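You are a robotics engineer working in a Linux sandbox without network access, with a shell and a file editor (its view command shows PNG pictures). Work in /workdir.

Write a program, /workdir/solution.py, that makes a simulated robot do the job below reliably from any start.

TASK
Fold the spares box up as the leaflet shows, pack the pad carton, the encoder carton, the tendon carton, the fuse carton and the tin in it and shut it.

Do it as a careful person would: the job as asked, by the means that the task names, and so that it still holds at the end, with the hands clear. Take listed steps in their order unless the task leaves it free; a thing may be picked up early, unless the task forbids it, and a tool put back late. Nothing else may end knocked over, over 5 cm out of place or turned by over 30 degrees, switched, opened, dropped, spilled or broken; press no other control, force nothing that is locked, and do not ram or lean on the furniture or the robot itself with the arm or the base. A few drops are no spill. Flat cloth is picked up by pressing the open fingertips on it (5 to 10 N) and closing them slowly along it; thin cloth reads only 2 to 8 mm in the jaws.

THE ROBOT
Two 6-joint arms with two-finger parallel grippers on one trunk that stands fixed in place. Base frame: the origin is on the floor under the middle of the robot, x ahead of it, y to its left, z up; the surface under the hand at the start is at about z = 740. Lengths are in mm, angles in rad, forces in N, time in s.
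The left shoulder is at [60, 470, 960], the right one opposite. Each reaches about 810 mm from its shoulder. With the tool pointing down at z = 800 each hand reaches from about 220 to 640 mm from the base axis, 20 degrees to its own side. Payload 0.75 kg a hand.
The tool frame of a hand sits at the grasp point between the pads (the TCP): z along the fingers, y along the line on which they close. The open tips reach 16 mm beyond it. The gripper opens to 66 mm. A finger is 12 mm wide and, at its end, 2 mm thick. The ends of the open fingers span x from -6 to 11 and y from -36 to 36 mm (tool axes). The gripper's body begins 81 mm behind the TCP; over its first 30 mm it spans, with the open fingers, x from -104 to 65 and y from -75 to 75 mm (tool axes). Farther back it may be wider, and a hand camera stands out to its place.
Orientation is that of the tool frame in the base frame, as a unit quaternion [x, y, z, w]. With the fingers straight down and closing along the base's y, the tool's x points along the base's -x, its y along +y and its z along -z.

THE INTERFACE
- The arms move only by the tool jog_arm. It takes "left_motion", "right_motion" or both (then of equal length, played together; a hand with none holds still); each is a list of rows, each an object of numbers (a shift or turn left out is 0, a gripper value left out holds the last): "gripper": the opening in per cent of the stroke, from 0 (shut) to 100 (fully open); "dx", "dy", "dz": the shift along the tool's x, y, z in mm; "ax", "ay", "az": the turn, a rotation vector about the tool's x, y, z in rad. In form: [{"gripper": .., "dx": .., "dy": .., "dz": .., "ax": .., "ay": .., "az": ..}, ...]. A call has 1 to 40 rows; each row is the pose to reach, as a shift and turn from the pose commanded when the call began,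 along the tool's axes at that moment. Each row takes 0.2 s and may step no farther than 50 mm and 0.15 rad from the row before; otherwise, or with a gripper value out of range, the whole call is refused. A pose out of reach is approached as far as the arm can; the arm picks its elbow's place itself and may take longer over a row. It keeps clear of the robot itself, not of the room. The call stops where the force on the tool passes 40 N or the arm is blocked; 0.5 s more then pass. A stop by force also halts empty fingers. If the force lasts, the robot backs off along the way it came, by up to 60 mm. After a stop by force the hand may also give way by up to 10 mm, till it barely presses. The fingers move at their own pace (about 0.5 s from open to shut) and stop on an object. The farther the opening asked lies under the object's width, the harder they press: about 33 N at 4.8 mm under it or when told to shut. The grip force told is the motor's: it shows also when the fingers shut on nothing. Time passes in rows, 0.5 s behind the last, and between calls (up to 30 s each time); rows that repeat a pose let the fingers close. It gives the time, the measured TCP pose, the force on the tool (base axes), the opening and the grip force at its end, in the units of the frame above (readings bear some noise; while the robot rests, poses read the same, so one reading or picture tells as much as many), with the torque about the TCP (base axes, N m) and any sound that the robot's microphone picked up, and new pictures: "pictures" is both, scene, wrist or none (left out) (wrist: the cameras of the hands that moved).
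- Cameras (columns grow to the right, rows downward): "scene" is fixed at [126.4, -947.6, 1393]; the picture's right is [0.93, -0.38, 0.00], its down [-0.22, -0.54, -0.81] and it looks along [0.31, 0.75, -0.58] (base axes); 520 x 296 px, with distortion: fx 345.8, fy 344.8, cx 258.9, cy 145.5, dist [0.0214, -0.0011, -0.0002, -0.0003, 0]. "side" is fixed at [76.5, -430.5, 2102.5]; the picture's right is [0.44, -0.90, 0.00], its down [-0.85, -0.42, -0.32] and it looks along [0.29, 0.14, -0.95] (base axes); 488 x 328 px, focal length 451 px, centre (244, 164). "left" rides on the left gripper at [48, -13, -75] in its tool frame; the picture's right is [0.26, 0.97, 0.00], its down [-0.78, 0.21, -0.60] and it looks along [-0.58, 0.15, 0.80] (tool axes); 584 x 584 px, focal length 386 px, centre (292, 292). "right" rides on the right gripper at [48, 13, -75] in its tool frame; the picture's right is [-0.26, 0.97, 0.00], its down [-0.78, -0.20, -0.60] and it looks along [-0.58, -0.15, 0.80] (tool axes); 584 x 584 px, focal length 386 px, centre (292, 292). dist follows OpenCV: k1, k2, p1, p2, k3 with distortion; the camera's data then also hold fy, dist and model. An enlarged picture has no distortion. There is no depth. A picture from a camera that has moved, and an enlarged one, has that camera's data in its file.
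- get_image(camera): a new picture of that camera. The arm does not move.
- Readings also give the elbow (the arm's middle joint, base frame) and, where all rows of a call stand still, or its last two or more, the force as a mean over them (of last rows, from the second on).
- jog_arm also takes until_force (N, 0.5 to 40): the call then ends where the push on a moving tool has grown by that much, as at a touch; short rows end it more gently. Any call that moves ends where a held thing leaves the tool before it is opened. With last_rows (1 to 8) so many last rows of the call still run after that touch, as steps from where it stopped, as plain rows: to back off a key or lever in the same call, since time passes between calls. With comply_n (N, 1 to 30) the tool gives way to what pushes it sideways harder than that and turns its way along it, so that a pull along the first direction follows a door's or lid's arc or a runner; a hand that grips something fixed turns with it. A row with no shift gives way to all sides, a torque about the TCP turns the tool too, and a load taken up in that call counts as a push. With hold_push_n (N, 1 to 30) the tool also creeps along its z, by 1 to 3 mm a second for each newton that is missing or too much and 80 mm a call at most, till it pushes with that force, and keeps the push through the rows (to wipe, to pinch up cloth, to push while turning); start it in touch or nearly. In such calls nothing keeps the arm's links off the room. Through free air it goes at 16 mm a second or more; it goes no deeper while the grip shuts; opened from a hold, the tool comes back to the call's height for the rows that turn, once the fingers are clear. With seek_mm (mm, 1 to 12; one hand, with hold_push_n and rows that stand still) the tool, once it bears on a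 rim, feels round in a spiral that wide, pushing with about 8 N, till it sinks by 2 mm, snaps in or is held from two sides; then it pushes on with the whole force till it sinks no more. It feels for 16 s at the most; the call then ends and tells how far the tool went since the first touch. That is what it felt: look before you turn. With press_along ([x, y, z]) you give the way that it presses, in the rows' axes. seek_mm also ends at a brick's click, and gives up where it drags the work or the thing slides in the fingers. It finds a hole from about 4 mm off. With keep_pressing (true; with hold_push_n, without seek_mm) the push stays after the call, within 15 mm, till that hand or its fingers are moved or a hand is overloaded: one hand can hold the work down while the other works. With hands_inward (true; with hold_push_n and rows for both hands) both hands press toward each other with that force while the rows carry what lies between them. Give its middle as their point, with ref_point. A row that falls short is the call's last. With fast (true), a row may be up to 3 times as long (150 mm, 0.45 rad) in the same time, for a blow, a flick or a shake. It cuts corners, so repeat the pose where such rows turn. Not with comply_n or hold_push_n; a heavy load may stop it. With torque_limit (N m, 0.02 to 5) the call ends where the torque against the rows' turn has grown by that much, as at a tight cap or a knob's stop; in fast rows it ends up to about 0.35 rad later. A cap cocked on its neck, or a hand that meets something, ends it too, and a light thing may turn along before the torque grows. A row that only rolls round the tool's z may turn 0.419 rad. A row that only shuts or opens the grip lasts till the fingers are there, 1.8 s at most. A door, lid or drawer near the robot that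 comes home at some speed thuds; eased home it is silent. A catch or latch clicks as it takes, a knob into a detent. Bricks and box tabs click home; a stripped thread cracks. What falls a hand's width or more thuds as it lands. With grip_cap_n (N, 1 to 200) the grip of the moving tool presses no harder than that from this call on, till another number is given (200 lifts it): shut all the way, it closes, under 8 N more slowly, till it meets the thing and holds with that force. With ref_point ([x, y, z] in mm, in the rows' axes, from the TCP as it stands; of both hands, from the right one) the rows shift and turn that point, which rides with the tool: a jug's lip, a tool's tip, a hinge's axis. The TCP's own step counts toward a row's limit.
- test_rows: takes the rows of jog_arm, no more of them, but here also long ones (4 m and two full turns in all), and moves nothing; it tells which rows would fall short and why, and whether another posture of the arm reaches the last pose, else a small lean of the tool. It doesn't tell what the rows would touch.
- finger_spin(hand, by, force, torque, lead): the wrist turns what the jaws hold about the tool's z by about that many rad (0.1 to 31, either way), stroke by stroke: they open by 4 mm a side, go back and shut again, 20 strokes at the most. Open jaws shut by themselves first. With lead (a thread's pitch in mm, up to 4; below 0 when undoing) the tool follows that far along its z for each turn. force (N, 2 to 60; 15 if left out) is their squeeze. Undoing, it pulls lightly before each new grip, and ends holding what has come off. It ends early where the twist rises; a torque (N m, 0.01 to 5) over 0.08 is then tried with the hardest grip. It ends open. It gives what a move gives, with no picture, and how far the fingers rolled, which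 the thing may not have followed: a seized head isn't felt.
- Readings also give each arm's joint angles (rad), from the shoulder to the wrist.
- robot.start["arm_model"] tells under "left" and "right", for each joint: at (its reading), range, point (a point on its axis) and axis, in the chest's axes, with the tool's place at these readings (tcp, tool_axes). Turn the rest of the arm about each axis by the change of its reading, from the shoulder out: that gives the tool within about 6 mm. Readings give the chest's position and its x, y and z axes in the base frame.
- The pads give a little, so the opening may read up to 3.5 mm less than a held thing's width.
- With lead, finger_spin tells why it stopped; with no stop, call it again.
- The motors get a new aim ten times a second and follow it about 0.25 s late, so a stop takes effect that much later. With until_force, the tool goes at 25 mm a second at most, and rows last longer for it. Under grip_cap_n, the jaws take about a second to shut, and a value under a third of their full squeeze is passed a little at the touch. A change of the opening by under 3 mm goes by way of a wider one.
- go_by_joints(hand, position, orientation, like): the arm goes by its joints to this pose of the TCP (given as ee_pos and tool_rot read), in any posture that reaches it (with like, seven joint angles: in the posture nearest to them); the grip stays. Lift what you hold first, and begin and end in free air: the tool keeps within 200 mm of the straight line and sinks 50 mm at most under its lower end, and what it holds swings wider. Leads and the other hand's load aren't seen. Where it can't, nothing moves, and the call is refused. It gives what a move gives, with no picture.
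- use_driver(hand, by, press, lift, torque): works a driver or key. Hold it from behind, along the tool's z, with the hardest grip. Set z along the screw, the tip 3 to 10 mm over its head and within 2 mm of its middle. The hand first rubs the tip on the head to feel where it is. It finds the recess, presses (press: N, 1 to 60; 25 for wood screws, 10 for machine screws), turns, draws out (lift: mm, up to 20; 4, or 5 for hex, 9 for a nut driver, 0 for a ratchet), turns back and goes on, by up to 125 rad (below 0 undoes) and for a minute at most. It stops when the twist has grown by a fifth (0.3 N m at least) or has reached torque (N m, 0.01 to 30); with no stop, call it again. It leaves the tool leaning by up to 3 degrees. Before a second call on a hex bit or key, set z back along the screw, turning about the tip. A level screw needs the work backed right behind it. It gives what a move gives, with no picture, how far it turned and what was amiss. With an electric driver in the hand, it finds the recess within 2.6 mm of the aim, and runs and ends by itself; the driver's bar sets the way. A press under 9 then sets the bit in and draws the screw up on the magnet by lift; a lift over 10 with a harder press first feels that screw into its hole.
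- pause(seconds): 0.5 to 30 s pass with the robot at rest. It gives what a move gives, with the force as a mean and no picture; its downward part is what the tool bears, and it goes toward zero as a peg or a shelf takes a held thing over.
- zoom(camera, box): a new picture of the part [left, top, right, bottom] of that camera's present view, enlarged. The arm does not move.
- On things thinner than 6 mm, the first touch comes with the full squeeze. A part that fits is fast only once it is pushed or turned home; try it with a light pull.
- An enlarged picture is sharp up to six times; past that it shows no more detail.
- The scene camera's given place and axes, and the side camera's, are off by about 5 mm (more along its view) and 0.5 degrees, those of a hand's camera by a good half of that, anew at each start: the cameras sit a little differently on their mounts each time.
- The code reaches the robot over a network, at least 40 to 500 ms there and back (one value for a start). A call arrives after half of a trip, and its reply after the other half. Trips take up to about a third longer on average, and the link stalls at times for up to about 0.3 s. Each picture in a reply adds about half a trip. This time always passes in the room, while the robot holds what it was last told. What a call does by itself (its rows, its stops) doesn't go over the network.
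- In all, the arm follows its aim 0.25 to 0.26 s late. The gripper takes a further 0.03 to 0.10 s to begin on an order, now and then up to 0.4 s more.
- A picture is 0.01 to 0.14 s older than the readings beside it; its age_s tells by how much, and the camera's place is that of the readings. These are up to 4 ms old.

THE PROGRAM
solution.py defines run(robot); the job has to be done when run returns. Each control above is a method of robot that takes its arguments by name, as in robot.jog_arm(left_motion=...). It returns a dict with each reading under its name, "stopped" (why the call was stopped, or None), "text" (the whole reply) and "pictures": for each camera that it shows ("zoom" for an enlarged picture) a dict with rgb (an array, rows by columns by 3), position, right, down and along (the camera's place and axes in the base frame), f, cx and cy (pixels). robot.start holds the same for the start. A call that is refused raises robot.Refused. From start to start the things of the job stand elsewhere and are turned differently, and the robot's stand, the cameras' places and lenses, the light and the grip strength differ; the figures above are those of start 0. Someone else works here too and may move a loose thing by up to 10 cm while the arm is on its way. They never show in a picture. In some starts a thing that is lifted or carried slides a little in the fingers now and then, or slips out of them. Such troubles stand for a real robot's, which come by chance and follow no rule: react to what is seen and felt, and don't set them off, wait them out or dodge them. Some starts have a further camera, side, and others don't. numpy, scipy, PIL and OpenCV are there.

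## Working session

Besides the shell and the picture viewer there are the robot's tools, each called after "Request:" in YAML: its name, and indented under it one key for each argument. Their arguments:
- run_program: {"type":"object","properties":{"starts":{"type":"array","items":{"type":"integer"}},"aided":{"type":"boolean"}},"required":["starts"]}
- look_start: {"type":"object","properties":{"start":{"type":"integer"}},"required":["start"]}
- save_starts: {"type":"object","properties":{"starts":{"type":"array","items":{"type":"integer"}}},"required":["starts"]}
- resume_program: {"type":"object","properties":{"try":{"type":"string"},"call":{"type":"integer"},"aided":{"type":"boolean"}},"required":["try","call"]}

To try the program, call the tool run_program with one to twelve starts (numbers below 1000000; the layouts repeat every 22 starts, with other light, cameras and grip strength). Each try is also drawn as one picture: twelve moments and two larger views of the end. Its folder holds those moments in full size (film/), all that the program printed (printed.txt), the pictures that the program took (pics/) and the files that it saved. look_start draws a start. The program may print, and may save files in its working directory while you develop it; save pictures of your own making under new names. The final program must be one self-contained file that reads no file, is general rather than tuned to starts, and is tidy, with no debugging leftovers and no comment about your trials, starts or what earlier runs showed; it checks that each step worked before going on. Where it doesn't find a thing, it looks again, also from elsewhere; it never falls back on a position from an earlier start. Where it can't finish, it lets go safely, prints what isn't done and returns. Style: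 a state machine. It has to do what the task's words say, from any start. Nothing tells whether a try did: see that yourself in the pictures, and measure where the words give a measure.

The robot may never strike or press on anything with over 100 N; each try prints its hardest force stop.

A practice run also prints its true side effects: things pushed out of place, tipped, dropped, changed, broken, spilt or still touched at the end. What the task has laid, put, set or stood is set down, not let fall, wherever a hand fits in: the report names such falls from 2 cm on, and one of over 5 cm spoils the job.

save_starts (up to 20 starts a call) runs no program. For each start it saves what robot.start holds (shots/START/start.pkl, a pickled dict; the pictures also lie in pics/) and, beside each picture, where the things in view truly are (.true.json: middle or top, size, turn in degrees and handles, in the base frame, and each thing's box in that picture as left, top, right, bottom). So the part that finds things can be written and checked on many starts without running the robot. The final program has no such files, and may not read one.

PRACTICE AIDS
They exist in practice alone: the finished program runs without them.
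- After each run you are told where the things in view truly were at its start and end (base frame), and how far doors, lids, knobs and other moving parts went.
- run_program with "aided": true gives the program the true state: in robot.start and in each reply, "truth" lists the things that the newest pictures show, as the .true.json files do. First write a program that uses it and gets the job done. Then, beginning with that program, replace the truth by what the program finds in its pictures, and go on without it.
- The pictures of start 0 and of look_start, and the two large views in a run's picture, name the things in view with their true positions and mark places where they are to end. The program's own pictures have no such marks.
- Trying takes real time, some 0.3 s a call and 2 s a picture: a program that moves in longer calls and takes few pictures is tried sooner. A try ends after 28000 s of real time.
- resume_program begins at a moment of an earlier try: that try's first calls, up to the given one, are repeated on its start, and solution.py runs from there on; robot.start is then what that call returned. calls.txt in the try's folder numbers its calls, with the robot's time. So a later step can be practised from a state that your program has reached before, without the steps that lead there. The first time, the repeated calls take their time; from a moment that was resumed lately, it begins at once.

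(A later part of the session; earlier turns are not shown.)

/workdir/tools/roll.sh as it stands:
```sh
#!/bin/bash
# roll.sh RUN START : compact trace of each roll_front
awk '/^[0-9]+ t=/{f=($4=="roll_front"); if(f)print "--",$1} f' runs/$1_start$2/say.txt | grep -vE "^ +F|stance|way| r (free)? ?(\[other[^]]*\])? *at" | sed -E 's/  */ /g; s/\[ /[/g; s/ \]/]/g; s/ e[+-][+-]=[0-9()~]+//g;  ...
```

```bash
cd /workdir; for s in 88 106; do tools/roll.sh 086 $s | grep -v " l free" | awk '/^--/{n++} n<=1' | head -34; done
```

```text
-- 309
309 t=616 fold_front roll_front
 311 look l err [-1.6 -1.3 0.2] f42 r-0(29) i37(4) s+=82 s-=83(81)
 313 l at [104.4 62.4] d [3. 1.7 0.] w=64.6/66 | s+=81 s-=81 i5 r38 f76 [349.0, -38.0, 741.0] 0
 314 l at [98.5 57.3] d [1.9 2.2 -1.7] w=65.1/66 | s-=81 i7 r45 f76 [349.0, -38.0, 741.0] 0
 315 l at [89.6 54.8] d [2. 0.5 0.4] w=65.1/66 | s-=81 i8 r48 f81 [349.0, -38.0, 741.0] 0
 316 l at [84. 49.6] d [1.9 0.4 1.1] w=65.2/66 | s-=81 i10 r55 f82 [349.0, -38.0, 741.0] 0
 317 l at [77.6 46.8] d [1.4 0.5 2.1] w=57.3/57 | s-=81 i13 r58 f85 [349.0, -38.0, 741.0] 0
 318 l at [71.2 44.1] d [1.1 -1.5 3.3] w=49.6/49 | s-=82 i15 r63 f88 [349.0, -38.0, 741.0] 0
 319 l at [72.1 39.3] d [0.9 -0.8 1.8] w=46.0/44 | s-=86 i19 r69 f90 [349.0, -38.0, 741.0] 0
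 STOP 320 stopped in row 2 (left hand): the held thing left the tool; the commanded pose is now the [[1.4, -2.
 324 l at [73.7 34.] d [-3.1 0.5 -0.8] w=40.3/40 | s-=89 i19 r88 f86 [349.0, -38.0, 741.0] 0
 325 l at [72.6 31.] d [-2.8 -0.9 -1.1] w=35.1/36 | s-=90 i18 r97 f90 [349.0, -38.0, 741.0] 0
 STOP 326 stopped in row 1 (left hand): the held thing left the tool; the commanded pose is now the [[3.2, -5.
 330 l at [72.5 29.9] d [-1.2 -1.2 -0.9] w=33.6/34 | s-=90 i25 r95 f90 [350.0, -39.0, 741.0] 0
 STOP 334 stopped in row 2 (left hand): the held thing left the tool; the commanded pose is now the [[7.5, -10
 STOP 337 stopped in row 1 (left hand): the held thing left the tool; the commanded pose is now the [[2.5, -4.
 STOP 340 stopped in row 1 (left hand): the held thing left the tool; the commanded pose is now the [[6.4, -7.
 343 l at [76. 26.9] d [-1.9 1.6 -1.1] w=30.0/29 | s+=90 s-=90 i36 r97 f89 [349.0, -37.0, 741.0] 0
 344 l at [75.5 24.6] d [-1.2 -0.7 -0.9] w=24.7/24 | s+=90 s-=90 i49 r97 f89 [350.0, -40.0, 741.0] 0
 345 l at [76.8 16.8] d [-2.2 -4.1 6.8] w=21.0/14 | s+=90 s-=90 i64 r95 f88 [350.0, -40.0, 741.0] 0
 346 l at [76.9 16.8] d [-2.2 -5.9 7.8] w=21.1/7 | s+=90 s-=90 i65 r94 f88 [350.0, -40.0, 741.0] 0
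 348 l at [76.8 16.9] d [-1.9 -6. 7.9] w=20.3/12 | s+=90 s-=90 i68 r92 f88 [350.0, -40.0, 741.0] 0
 349 l at [76.8 16.9] d [-1.9 -6. 7.9] w=21.2/7 | s+=90 s-=90 i69 r92 f88 [350.0, -41.0, 741.0] 0
 356 l at [77.5 18.5] d [-1.9 -5.3 9.5] w=21.2/12 | s+=89 s-=89 i69 r92 f88 [350.0, -40.0, 742.0] 0
 357 l at [77.4 18.5] d [-1.8 -5.4 9.5] w=21.2/7 | s+=89 s-=89 i69 r92 f88 [351.0, -40.0, 742.0] 0
 366 l at [77.1 18.6] d [-1.8 -5.8 9.6] w=21.2/12 | s+=89 s-=89 i68 r92 f88 [351.0, -41.0, 742.0] 0
 367 l at [77.1 18.6] d [-1.8 -5.8 9.6] w=21.2/7 | s+=89 s-=89 i68 r92 f88 [351.0, -41.0, 742.0] 0
 375 l at [77.1 18.4] d [-2. -5.8 9.4] w=21.2/12 | s+=89 s-=89 i68 r92 f88 [351.0, -41.0, 742.0] 0
 376 l at [77.1 17.9] d [-1.9 -5.7 8.9] w=20.7/7 | s+=89 s-=89 i68 r92 f88 [351.0, -41.0, 742.0] 0
 387 l at [86. 25.9] d [-1.2 0.9 -0.7] w=65.8/66 | s+=82 s-=81 i40 r57 f55 [351.0, -33.0, 742.0] 0
 390 look l err [-0.3 -1.5 -0.2] f51 r40(57) i62~5(40) s+=82 s-=82
 391 look l err [-0.2 -1.5 -0.2] f51 r41(57) i55~4(40) s+=82 s-=82
 392 look l err [-0.2 -1.5 -0.2] f51 r40(57) i55~4(40) s+=82 s-=82
-- 331
331 t=633 fold_front roll_front
 333 look l err [-1.6 -0.2 0.5] f45(42) r0(25) i33(9) s+=80 s-=82
 335 l at [103. 64.6] d [4.3 0.3 2.2] w=65.7/66 | s+=81 s-=82 i11 r32 f76 [362.0, -41.0, 741.0] 0
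 336 l at [96.8 60.6] d [3.9 0.5 1.5] w=65.8/66 | s-=82 i14 r39 f76 [362.0, -41.0, 741.0] 0
 337 l at [91.8 56.2] d [2.8 2.7 1.8] w=65.8/66 | s-=82 i16 r45 f77 [362.0, -41.0, 741.0] 0
 338 l at [83.1 51.] d [2.9 -0.5 2.5] w=65.8/66 | s-=82 i18 r50 f81 [362.0, -41.0, 741.0] 0
 339 l at [78.8 46.6] d [2.2 1.7 2.] w=57.8/57 | s-=82 i21 r59 f80 [362.0, -41.0, 741.0] 0
 340 l at [71.9 44.4] d [2.6 -0.8 3.6] w=50.0/49 | s-=82 i23 r62 f84 [362.0, -41.0, 741.0] 0
 STOP 341 stopped in row 2 (left hand): the held thing left the tool; the commanded pose is now the [[-0.6, -0
 345 l at [71.8 39.5] d [2.2 -1.2 2.] w=44.4/44 | s-=85 i33 r65 f85 [362.0, -41.0, 741.0] 0
 STOP 346 stopped in row 2 (left hand): the held thing left the tool; the commanded pose is now the [[5.4, -4.
 STOP 349 stopped (left hand): the held thing left the tool; the commanded pose is now the measured [[-0.1, 1.
 350 l at [74.1 35.7] d [1. 0.9 0.8] w=39.9/40 | s-=87 i34 r77 f85 [362.0, -41.0, 741.0] 0
 351 l at [71.3 36.3] d [-3.2 -2.1 4.2] w=36.1/36 | s-=88 i33 r79 f89 [363.0, -41.0, 741.0] 0
 STOP 352 stopped in row 1 (left hand): the held thing left the tool; the commanded pose is now the [[6.3, -7.
 356 l at [70.1 31.1] d [-2. -3.6 0.3] w=33.5/34 | s-=90 i32 r94 f87 [365.0, -45.0, 741.0] 0
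 360 l at [77.1 23.6] d [-2.8 2.7 -4.4] w=29.8/29 | s+=90 s-=90 i45 r96 f88 [364.0, -37.0, 741.0] 0
 STOP 361 stopped in row 2 (left hand): the held thing left the tool; the commanded pose is now the [[9.7, -10
 364 l at [81.5 19.9] d [-2.1 5.3 -5.6] w=24.2/24 | s+=90 s-=90 i57 r96 f88 [366.0, -35.0, 741.0] 0
 365 l at [77.7 18.8] d [1.4 -3.2 8.8] w=18.6/14 | s+=89 s-=89 i77 r86 f88 [368.0, -41.0, 741.0] 0
 366 l at [77.9 18.8] d [1.4 -4.9 9.8] w=17.9/7 | s+=89 s-=89 i81 r84 f88 [368.0, -41.0, 741.0] 0
 368 l at [78.5 18.8] d [1.9 -4.4 9.8] w=16.7/12 | s+=89 s-=89 i85 r81 f88 [368.0, -41.0, 742.0] 0
 369 l at [78.7 20.] d [2. -4.2 11.] w=17.3/7 | s+=89 s-=89 i85 r81 f88 [368.0, -41.0, 742.0] 0
 378 l at [78.3 19.5] d [1.7 -4.6 10.5] w=17.5/12 | s+=89 s-=89 i85 r81 f88 [368.0, -41.0, 742.0] 0
 379 l at [78.3 19.5] d [1.6 -4.6 10.5] w=17.5/7 | s+=89 s-=89 i85 r81 f88 [368.0, -41.0, 742.0] 0
 388 l at [78.4 19.3] d [1.7 -4.4 10.3] w=17.6/12 | s+=89 s-=89 i85 r81 f88 [369.0, -41.0, 742.0] 0
 389 l at [78.4 19.4] d [1.7 -4.4 10.4] w=17.6/7 | s+=89 s-=89 i85 r81 f88 [369.0, -41.0, 742.0] 0
 398 l at [78.5 19.4] d [2.1 -4.4 10.4] w=17.7/12 | s+=89 s-=89 i84 r82 f88 [369.0, -41.0, 742.0] 0
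 399 l at [78.5 19.4] d [2.1 -4.3 10.4] w=17.2/7 | s+=89 s-=89 i85 r81 f88 [369.0, -41.0, 742.0] 0
 411 l at [84.5 27.7] d [0.6 -0.7 1.1] w=66.0/66 | s+=82 s-=83 i50 r56 f54 [367.0, -36.0, 741.0] 0
 414 look l err [-1.4 -5.6 0.2] f48(50) r34~3(57) i73~3(50) s+=81 s-=82
 416 look l err [-1.1 -4.3 0.2] f49 r31(57) i76(50) s+=81 s-=82
```

```bash
cd /workdir; f() { awk -v a=$2 -v b=$3 '$1+0>=a && $1+0<=b && ($2=="r"||$2=="heard:")' runs/086_start$1/say.txt | grep -v free | sed -E 's/  */ /g; s/\[ /[/g; s/ \]/]/g; s/ e[+-][+-]=[0-9()~]+//g; s/ w=[0-9.]+\/0 g=[0-9.]+//; s/s\+=[0-9]+ //; s/s-=[0-9]+ //' | cut -c1-150; }; f 98 460 478; echo; f 98 505 700 | head -42;
```

```text
 463 r [other w=8.5 g=9.2] at [-56.1 79.8 57.2] d [-1.1 -1.2 0.2] | inner=119.8 rim=59.6 front=90.5 [365.0, -40.0, 742.0] 0
 464 r [other w=8.5 g=10.0] at [-55.7 80.4 57.] d [-0.7 -0.6 3.] | inner=119.0 rim=60.5 front=90.5 [365.0, -40.0, 742.0] 1
 465 r [other w=8.5 g=9.5] at [-55.7 80.4 56.9] d [-0.7 -0.6 2.9] | inner=118.6 rim=61.0 front=90.5 [365.0, -40.0, 742.0] 1
 466 r [other w=8.5 g=9.7] at [-55.7 80. 56.8] d [-0.7 -1. 2.8] | inner=117.6 rim=62.0 front=90.4 [365.0, -40.0, 742.0] 0
 467 r [other w=8.5 g=9.0] at [-55.9 80. 64.] d [-0.9 -1. -2.] | inner=116.7 rim=63.0 front=90.3 [365.0, -40.0, 742.0] 0
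 474 r [other w=8.5 g=11.8] at [-54.6 76.8 57.4] d [0.4 -1.2 0.4] | inner=119.7 rim=59.7 front=90.5 [365.0, -40.0, 742.0] 0
 475 r [other w=8.5 g=12.1] at [-54.5 77.4 56.9] d [0.5 -0.6 2.9] | inner=119.0 rim=60.5 front=90.5 [365.0, -40.0, 742.0] 0
 476 r [other w=8.5 g=11.5] at [-54.4 77. 56.7] d [0.6 -1. 2.7] | inner=118.6 rim=60.9 front=90.5 [366.0, -40.0, 742.0] 0
 477 r [other w=8.5 g=11.5] at [-54.6 76.9 56.7] d [0.4 -1.1 2.7] | inner=118.3 rim=61.3 front=90.5 [366.0, -40.0, 742.0] 0
 478 r [other w=8.5 g=11.9] at [-54.4 78.2 65.8] d [0.6 0.2 -0.2] | inner=118.1 rim=61.5 front=90.4 [366.0, -40.0, 742.0] 0

 514 r at [0.8 -38.1 3.9] d [0.3 -0.9 0.1] | inner=87.7 rim=32.6 front=69.7 [365.0, -42.0, 741.0] 0
 519 r at [0.6 -37.6 4.2] d [0.1 -0.4 0.4] | inner=87.9 rim=34.6 front=75.5 [366.0, -44.0, 741.0] 0
 523 r at [0.5 -37.9 4.4] d [0. -0.7 0.6] | inner=91.4 rim=36.2 front=81.5 [366.0, -44.0, 741.0] 0
 527 r [other w=32.8 g=2.5] at [1.4 -35.6 12.3] d [0.8 2.3 4.] | inner=96.0 rim=36.2 front=82.9 [366.0, -45.0, 741.0] 0
 545 r [other w=10.2 g=2.8] at [-45.8 80.4 57.4] d [-0.8 -0.6 0.4] | inner=119.8 rim=58.4 front=90.5 [370.0, -37.0, 742.0] 0
 546 r [other w=8.6 g=12.1] at [-45.8 80.5 56.8] d [-0.8 -0.5 2.8] | inner=119.1 rim=60.4 front=90.5 [370.0, -38.0, 742.0] 0
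 547 r [other w=8.6 g=12.3] at [-45.8 80.4 56.8] d [-0.8 -0.6 2.8] | inner=118.7 rim=60.8 front=90.5 [370.0, -38.0, 742.0] 0
 548 r [other w=8.6 g=12.0] at [-45.8 80.4 56.7] d [-0.8 -0.6 2.7] | inner=118.2 rim=61.4 front=90.5 [370.0, -38.0, 742.0] 0
 549 r [other w=8.6 g=11.9] at [-45.3 80.3 64.4] d [-0.3 -0.7 -1.6] | inner=117.9 rim=61.7 front=90.4 [370.0, -38.0, 742.0] 0
 556 r [other w=9.1 g=3.8] at [-45.3 78.2 57.6] d [-0.3 0.2 0.6] | inner=119.4 rim=60.0 front=90.5 [371.0, -38.0, 743.0] 1
 557 r [other w=9.1 g=4.1] at [-45.2 78.3 57.1] d [-0.2 0.3 3.1] | inner=118.7 rim=60.8 front=90.5 [371.0, -38.0, 743.0] 1
 558 r [other w=9.1 g=4.1] at [-44.4 78.1 56.2] d [0.6 0.1 2.2] | inner=113.9 rim=66.0 front=90.4 [371.0, -37.0, 742.0] 0
 559 r [other w=9.1 g=4.4] at [-44.5 77.6 55.8] d [0.5 -0.4 1.8] | inner=109.9 rim=70.1 front=90.5 [371.0, -38.0, 742.0] 0
 560 r [other w=9.1 g=4.0] at [-44.9 77.8 65.3] d [0.1 -0.2 -0.7] | inner=110.7 rim=69.3 front=90.0 [371.0, -38.0, 742.0] 0
 566 r [other w=9.9 g=2.0] at [-46.3 83.5 57.5] d [-1.3 -0.5 0.5] | inner=119.3 rim=59.5 front=90.5 [371.0, -38.0, 742.0] 1
 567 r [other w=8.5 g=14.9] at [-45.7 83.2 56.6] d [-0.7 -0.8 2.6] | inner=116.1 rim=63.6 front=90.3 [371.0, -38.0, 742.0] 0
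 568 r [other w=8.5 g=14.6] at [-45.6 83.4 56.5] d [-0.6 -0.6 2.5] | inner=115.6 rim=64.2 front=90.3 [371.0, -38.0, 742.0] 0
 569 r [other w=8.5 g=13.9] at [-45.7 83.1 56.3] d [-0.7 -0.9 2.3] | inner=114.3 rim=65.5 front=90.3 [371.0, -38.0, 742.0] 0
 570 r [other w=8.5 g=14.3] at [-46.4 84.1 63.9] d [-1.4 0.1 -2.1] | inner=113.5 rim=66.4 front=90.3 [371.0, -38.0, 742.0] 0
 577 r [other w=8.3 g=15.1] at [-45.8 80.8 57.3] d [-0.8 0.8 0.3] | inner=117.0 rim=62.7 front=90.4 [371.0, -38.0, 742.0] 0
 578 r [other w=8.3 g=15.3] at [-45.8 80.9 56.8] d [-0.8 0.9 2.8] | inner=116.9 rim=62.7 front=90.4 [371.0, -38.0, 742.0] 0
 579 r [other w=8.3 g=15.2] at [-45.7 80.8 56.6] d [-0.7 0.8 2.6] | inner=116.6 rim=63.1 front=90.3 [371.0, -38.0, 742.0] 0
 580 r [other w=8.3 g=14.8] at [-45.7 80.6 56.6] d [-0.7 0.6 2.6] | inner=115.8 rim=64.0 front=90.4 [371.0, -38.0, 742.0] 0
 581 r [other w=8.3 g=14.7] at [-46.7 82.3 66.1] d [-1.7 2.3 0.1] | inner=115.4 rim=64.3 front=90.3 [371.0, -39.0, 742.0] 0
 598 r at [-1.8 -39.8 4.2] d [-1.4 -1.5 0.3] | inner=76.1 rim=34.5 front=83.2 [371.0, -38.0, 741.0] 0
 604 r [other w=34.4 g=2.0] at [-2.7 -41. 6.7] d [-0.9 -1.1 -1.4] | inner=94.3 rim=37.6 front=87.6 [371.0, -39.0, 742.0] 0
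 620 r [other w=8.9 g=4.4] at [-44.4 79.8 58.] d [0.6 -1.2 1.] | inner=119.1 rim=60.4 front=90.5 [373.0, -37.0, 742.0] 0
 621 r [other w=8.9 g=4.6] at [-44.4 80.2 56.8] d [0.6 -0.8 2.8] | inner=118.4 rim=61.2 front=90.5 [373.0, -37.0, 742.0] 0
 622 r [other w=8.9 g=3.9] at [-44.2 79.8 56.2] d [0.8 -1.2 2.2] | inner=113.2 rim=66.7 front=90.3 [373.0, -36.0, 742.0] 0
 623 r [other w=9.0 g=4.6] at [-44.2 79.5 55.6] d [0.8 -1.5 1.6] | inner=107.8 rim=72.4 front=90.5 [373.0, -36.0, 741.0] 0
 624 r [other w=8.9 g=4.7] at [-43.4 82.3 67.4] d [1.6 1.3 1.4] | inner=109.0 rim=71.1 front=89.9 [373.0, -37.0, 742.0] 0
 629 r [other w=8.4 g=11.8] at [-45.2 77.9 58.7] d [-0.2 -0.1 1.7] | inner=119.5 rim=60.0 front=90.5 [374.0, -36.0, 742.0] 0
 630 r [other w=8.4 g=11.8] at [-45.6 78.1 57.3] d [-0.6 0.1 3.3] | inner=119.0 rim=60.5 front=90.5 [374.0, -36.0, 743.0] 1
 631 r [other w=8.4 g=11.7] at [-45.6 77.9 57.1] d [-0.6 -0.1 3.1] | inner=118.3 rim=61.2 front=90.5 [374.0, -36.0, 743.0] 1
 632 r [other w=8.4 g=12.2] at [-45.6 77.8 56.9] d [-0.6 -0.2 2.9] | inner=116.6 rim=63.1 front=90.4 [374.0, -36.0, 742.0] 1
 633 r [other w=8.4 g=12.5] at [-44.9 79.2 66.5] d [0.1 1.2 0.5] | inner=116.0 rim=63.7 front=90.3 [374.0, -36.0, 742.0] 1
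 638 r [other w=9.0 g=3.8] at [-45.6 84.4 57.4] d [-0.6 0.4 0.4] | inner=118.9 rim=60.6 front=90.5 [374.0, -37.0, 742.0] 0
 639 r [other w=9.0 g=4.6] at [-45. 84.6 56.7] d [0. 0.6 2.7] | inner=116.2 rim=63.5 front=90.3 [375.0, -36.0, 742.0] 0
 640 r [other w=9.1 g=4.1] at [-44.8 84. 55.8] d [0.2 -0. 1.8] | inner=106.7 rim=73.5 front=90.4 [375.0, -36.0, 741.0] 0
 641 heard: click, click
 641 r [other w=9.1 g=4.2] at [-45. 83.6 54.7] d [0. -0.4 0.7] | inner=100.3 rim=80.1 front=90.5 [375.0, -36.0, 741.0] 0
 642 r [other w=9.1 g=3.7] at [-44.6 85.5 67.2] d [0.4 1.5 1.2] | inner=100.3 rim=80.1 front=89.6 [375.0, -37.0, 742.0] 0
```

```bash
cd /workdir; for s in 80 87 89 90 91 93 99 100 88 106; do echo "== $s"; grep -B4 "heard: click" runs/086_start$s/say.txt | grep -E "^ +[0-9]+ r " | tail -2 | sed -E 's/  */ /g; s/\[ /[/g; s/ \]/]/g; s/ e[+-][+-]=[0-9()~]+//g; s/ w=[0-9.]+\/0 g=[0-9.]+//; s/s\+=[0-9]+ //; s/s-=[0-9]+ //' | cut -c1-150;  grep -A1 "heard: click" runs/086_start$s/say.txt | tail -1 | sed -E 's/  */ /g; s/\[ /[/g; s/ \]/]/g; s/ e[+-][+-]=[0-9()~]+//g; s/ w=[0-9.]+\/0 g=[0-9.]+//; s/s\+=[0-9]+ //; s/s-=[0-9]+ //' | cut -c1-150; done
```

```text
== 80
 427 r [other w=9.0 g=3.8] at [-35.7 83.3 54.8] d [-0.7 -0.7 0.8] | inner=112.9 rim=67.0 front=90.1 [350.0, -37.0, 742.0] 0
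 428 r [other w=9.0 g=4.1] at [-35.6 82.8 54.3] d [-0.6 -1.2 0.3] | inner=107.4 rim=72.8 front=90.1 [350.0, -37.0, 742.0] 0
 429 r [other w=9.3 g=3.9] at [-35.8 82. 53.4] d [-0.8 -2. -0.6] | inner=100.9 rim=79.5 front=90.5 [350.0, -37.0, 742.0] 0
== 87
 347 r [other w=9.1 g=2.2] at [-55.3 83.8 58.2] d [-0.3 -0.2 1.2] | inner=118.3 rim=61.2 front=90.5 [356.0, -38.0, 742.0] 0
 348 r [other w=9.2 g=3.5] at [-54.9 83.6 57.] d [0.1 -0.4 3.] | inner=116.8 rim=62.8 front=90.4 [356.0, -38.0, 742.0] 0
 349 r [other w=9.2 g=3.8] at [-54.6 82.9 55.1] d [0.4 -1.1 1.1] | inner=100.6 rim=79.8 front=90.2 [356.0, -38.0, 742.0] 0
== 89
 402 r [other w=8.9 g=5.5] at [-46. 80.9 56.7] d [-1. 0.9 2.7] | inner=108.6 rim=71.5 front=89.9 [378.0, -38.0, 742.0] 0
 403 r [other w=8.9 g=6.1] at [-46.1 81.1 56.4] d [-1.1 1.1 2.4] | inner=106.6 rim=73.6 front=89.8 [378.0, -38.0, 743.0] 1
 404 r [other w=9.0 g=6.5] at [-46. 80. 55.4] d [-1. 0. 1.4] | inner=99.7 rim=80.7 front=90.0 [378.0, -38.0, 742.0] 0
== 90
 356 r [other w=8.8 g=10.6] at [-66.5 80.2 56.5] d [-0.5 -0.8 -0.5] | inner=104.7 rim=75.5 front=89.8 [355.0, -41.0, 741.0] 0
 357 r [other w=8.8 g=10.7] at [-66.6 79.2 54.] d [-0.6 -1.8 -0.] | inner=103.1 rim=77.3 front=89.7 [355.0, -41.0, 742.0] 0
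 358 r [other w=8.8 g=10.6] at [-66.5 79.1 53.6] d [-0.5 -1.9 -0.4] | inner=100.0 rim=80.4 front=89.7 [355.0, -41.0, 742.0] 0
== 91
 335 r [other w=10.8 g=2.1] at [-45.2 84.3 57.3] d [-0.2 0.3 0.3] | inner=119.4 rim=57.8 front=90.4 [360.0, -29.0, 742.0] 0
 336 r [other w=8.8 g=4.6] at [-45.3 84. 56.] d [-0.3 0. 2.] | inner=107.2 rim=73.0 front=89.9 [360.0, -29.0, 742.0] 0
 337 r [other w=9.3 g=3.8] at [-45. 83.1 54.8] d [0. -0.9 0.8] | inner=100.7 rim=79.6 front=90.4 [360.0, -29.0, 742.0] 0
== 93
 383 r [other w=9.2 g=6.6] at [-44.1 76.6 54.4] d [0.9 -1.4 0.4] | inner=105.3 rim=74.9 front=89.8 [368.0, -37.0, 742.0] 0
 384 r [other w=9.2 g=6.4] at [-44.1 76. 53.7] d [0.9 -2. -0.3] | inner=101.1 rim=79.2 front=89.8 [368.0, -37.0, 742.0] 0
 385 r [other w=9.2 g=6.4] at [-43.9 75.7 53.5] d [1.1 -2.3 -0.5] | inner=100.3 rim=80.0 front=90.2 [368.0, -37.0, 741.0] 0
== 99
 411 r [other w=9.2 g=3.1] at [-45.1 80.5 57.2] d [-0.1 -0.5 3.2] | inner=118.9 rim=60.5 front=90.5 [369.0, -33.0, 742.0] 0
 412 r [other w=9.2 g=4.3] at [-45.1 80.2 56.5] d [-0.1 -0.8 2.5] | inner=111.5 rim=68.5 front=90.2 [369.0, -33.0, 742.0] 0
 413 r [other w=9.2 g=2.9] at [-45. 79.3 55.2] d [-0. -1.7 1.2] | inner=100.4 rim=80.0 front=90.4 [369.0, -33.0, 742.0] 0
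== 100
 372 r [other w=8.4 g=18.2] at [-54.8 77.9 56.5] d [0.2 -0.1 -0.5] | inner=101.9 rim=78.5 front=89.7 [359.0, -38.0, 742.0] 0
 373 r [other w=8.4 g=19.2] at [-54.6 78.2 56.2] d [0.4 0.2 2.2] | inner=101.5 rim=78.8 front=89.7 [359.0, -38.0, 742.0] 0
 374 r [other w=8.4 g=18.6] at [-54.7 78.6 55.8] d [0.3 0.6 1.8] | inner=100.2 rim=80.2 front=89.6 [359.0, -38.0, 742.0] 0
== 88
 422 r free [other w=9.5 g=3.0] at [-37.1 80.1 64.8] d [-2.1 -0.9 -3.2] | inner=102.1 rim=78.2 front=89.7 [360.0, -37.0, 742.0] 0
 423 r [other w=9.5 g=2.4] at [-36.9 80.2 57.1] d [-1.9 -0.8 0.1] | inner=102.1 rim=78.2 front=89.7 [360.0, -37.0, 742.0] 0
 424 r [other w=9.5 g=2.6] at [-36.9 79.6 54.5] d [-1.9 -1.4 0.5] | inner=98.8 rim=81.6 front=89.6 [360.0, -37.0, 741.0] 0
== 106
 449 r [other w=8.5 g=14.2] at [-43.9 80.8 58.9] d [1.1 -0.2 1.9] | inner=110.0 rim=70.1 front=90.0 [375.0, -38.0, 742.0] 0
 450 r [other w=8.5 g=14.2] at [-43.6 81.7 58.7] d [1.4 0.7 4.7] | inner=108.2 rim=71.9 front=89.9 [375.0, -38.0, 743.0] 1
 451 r [other w=8.5 g=14.2] at [-43.7 81.3 57.4] d [1.3 0.3 3.4] | inner=100.0 rim=80.4 front=89.7 [375.0, -38.0, 742.0] 0
```

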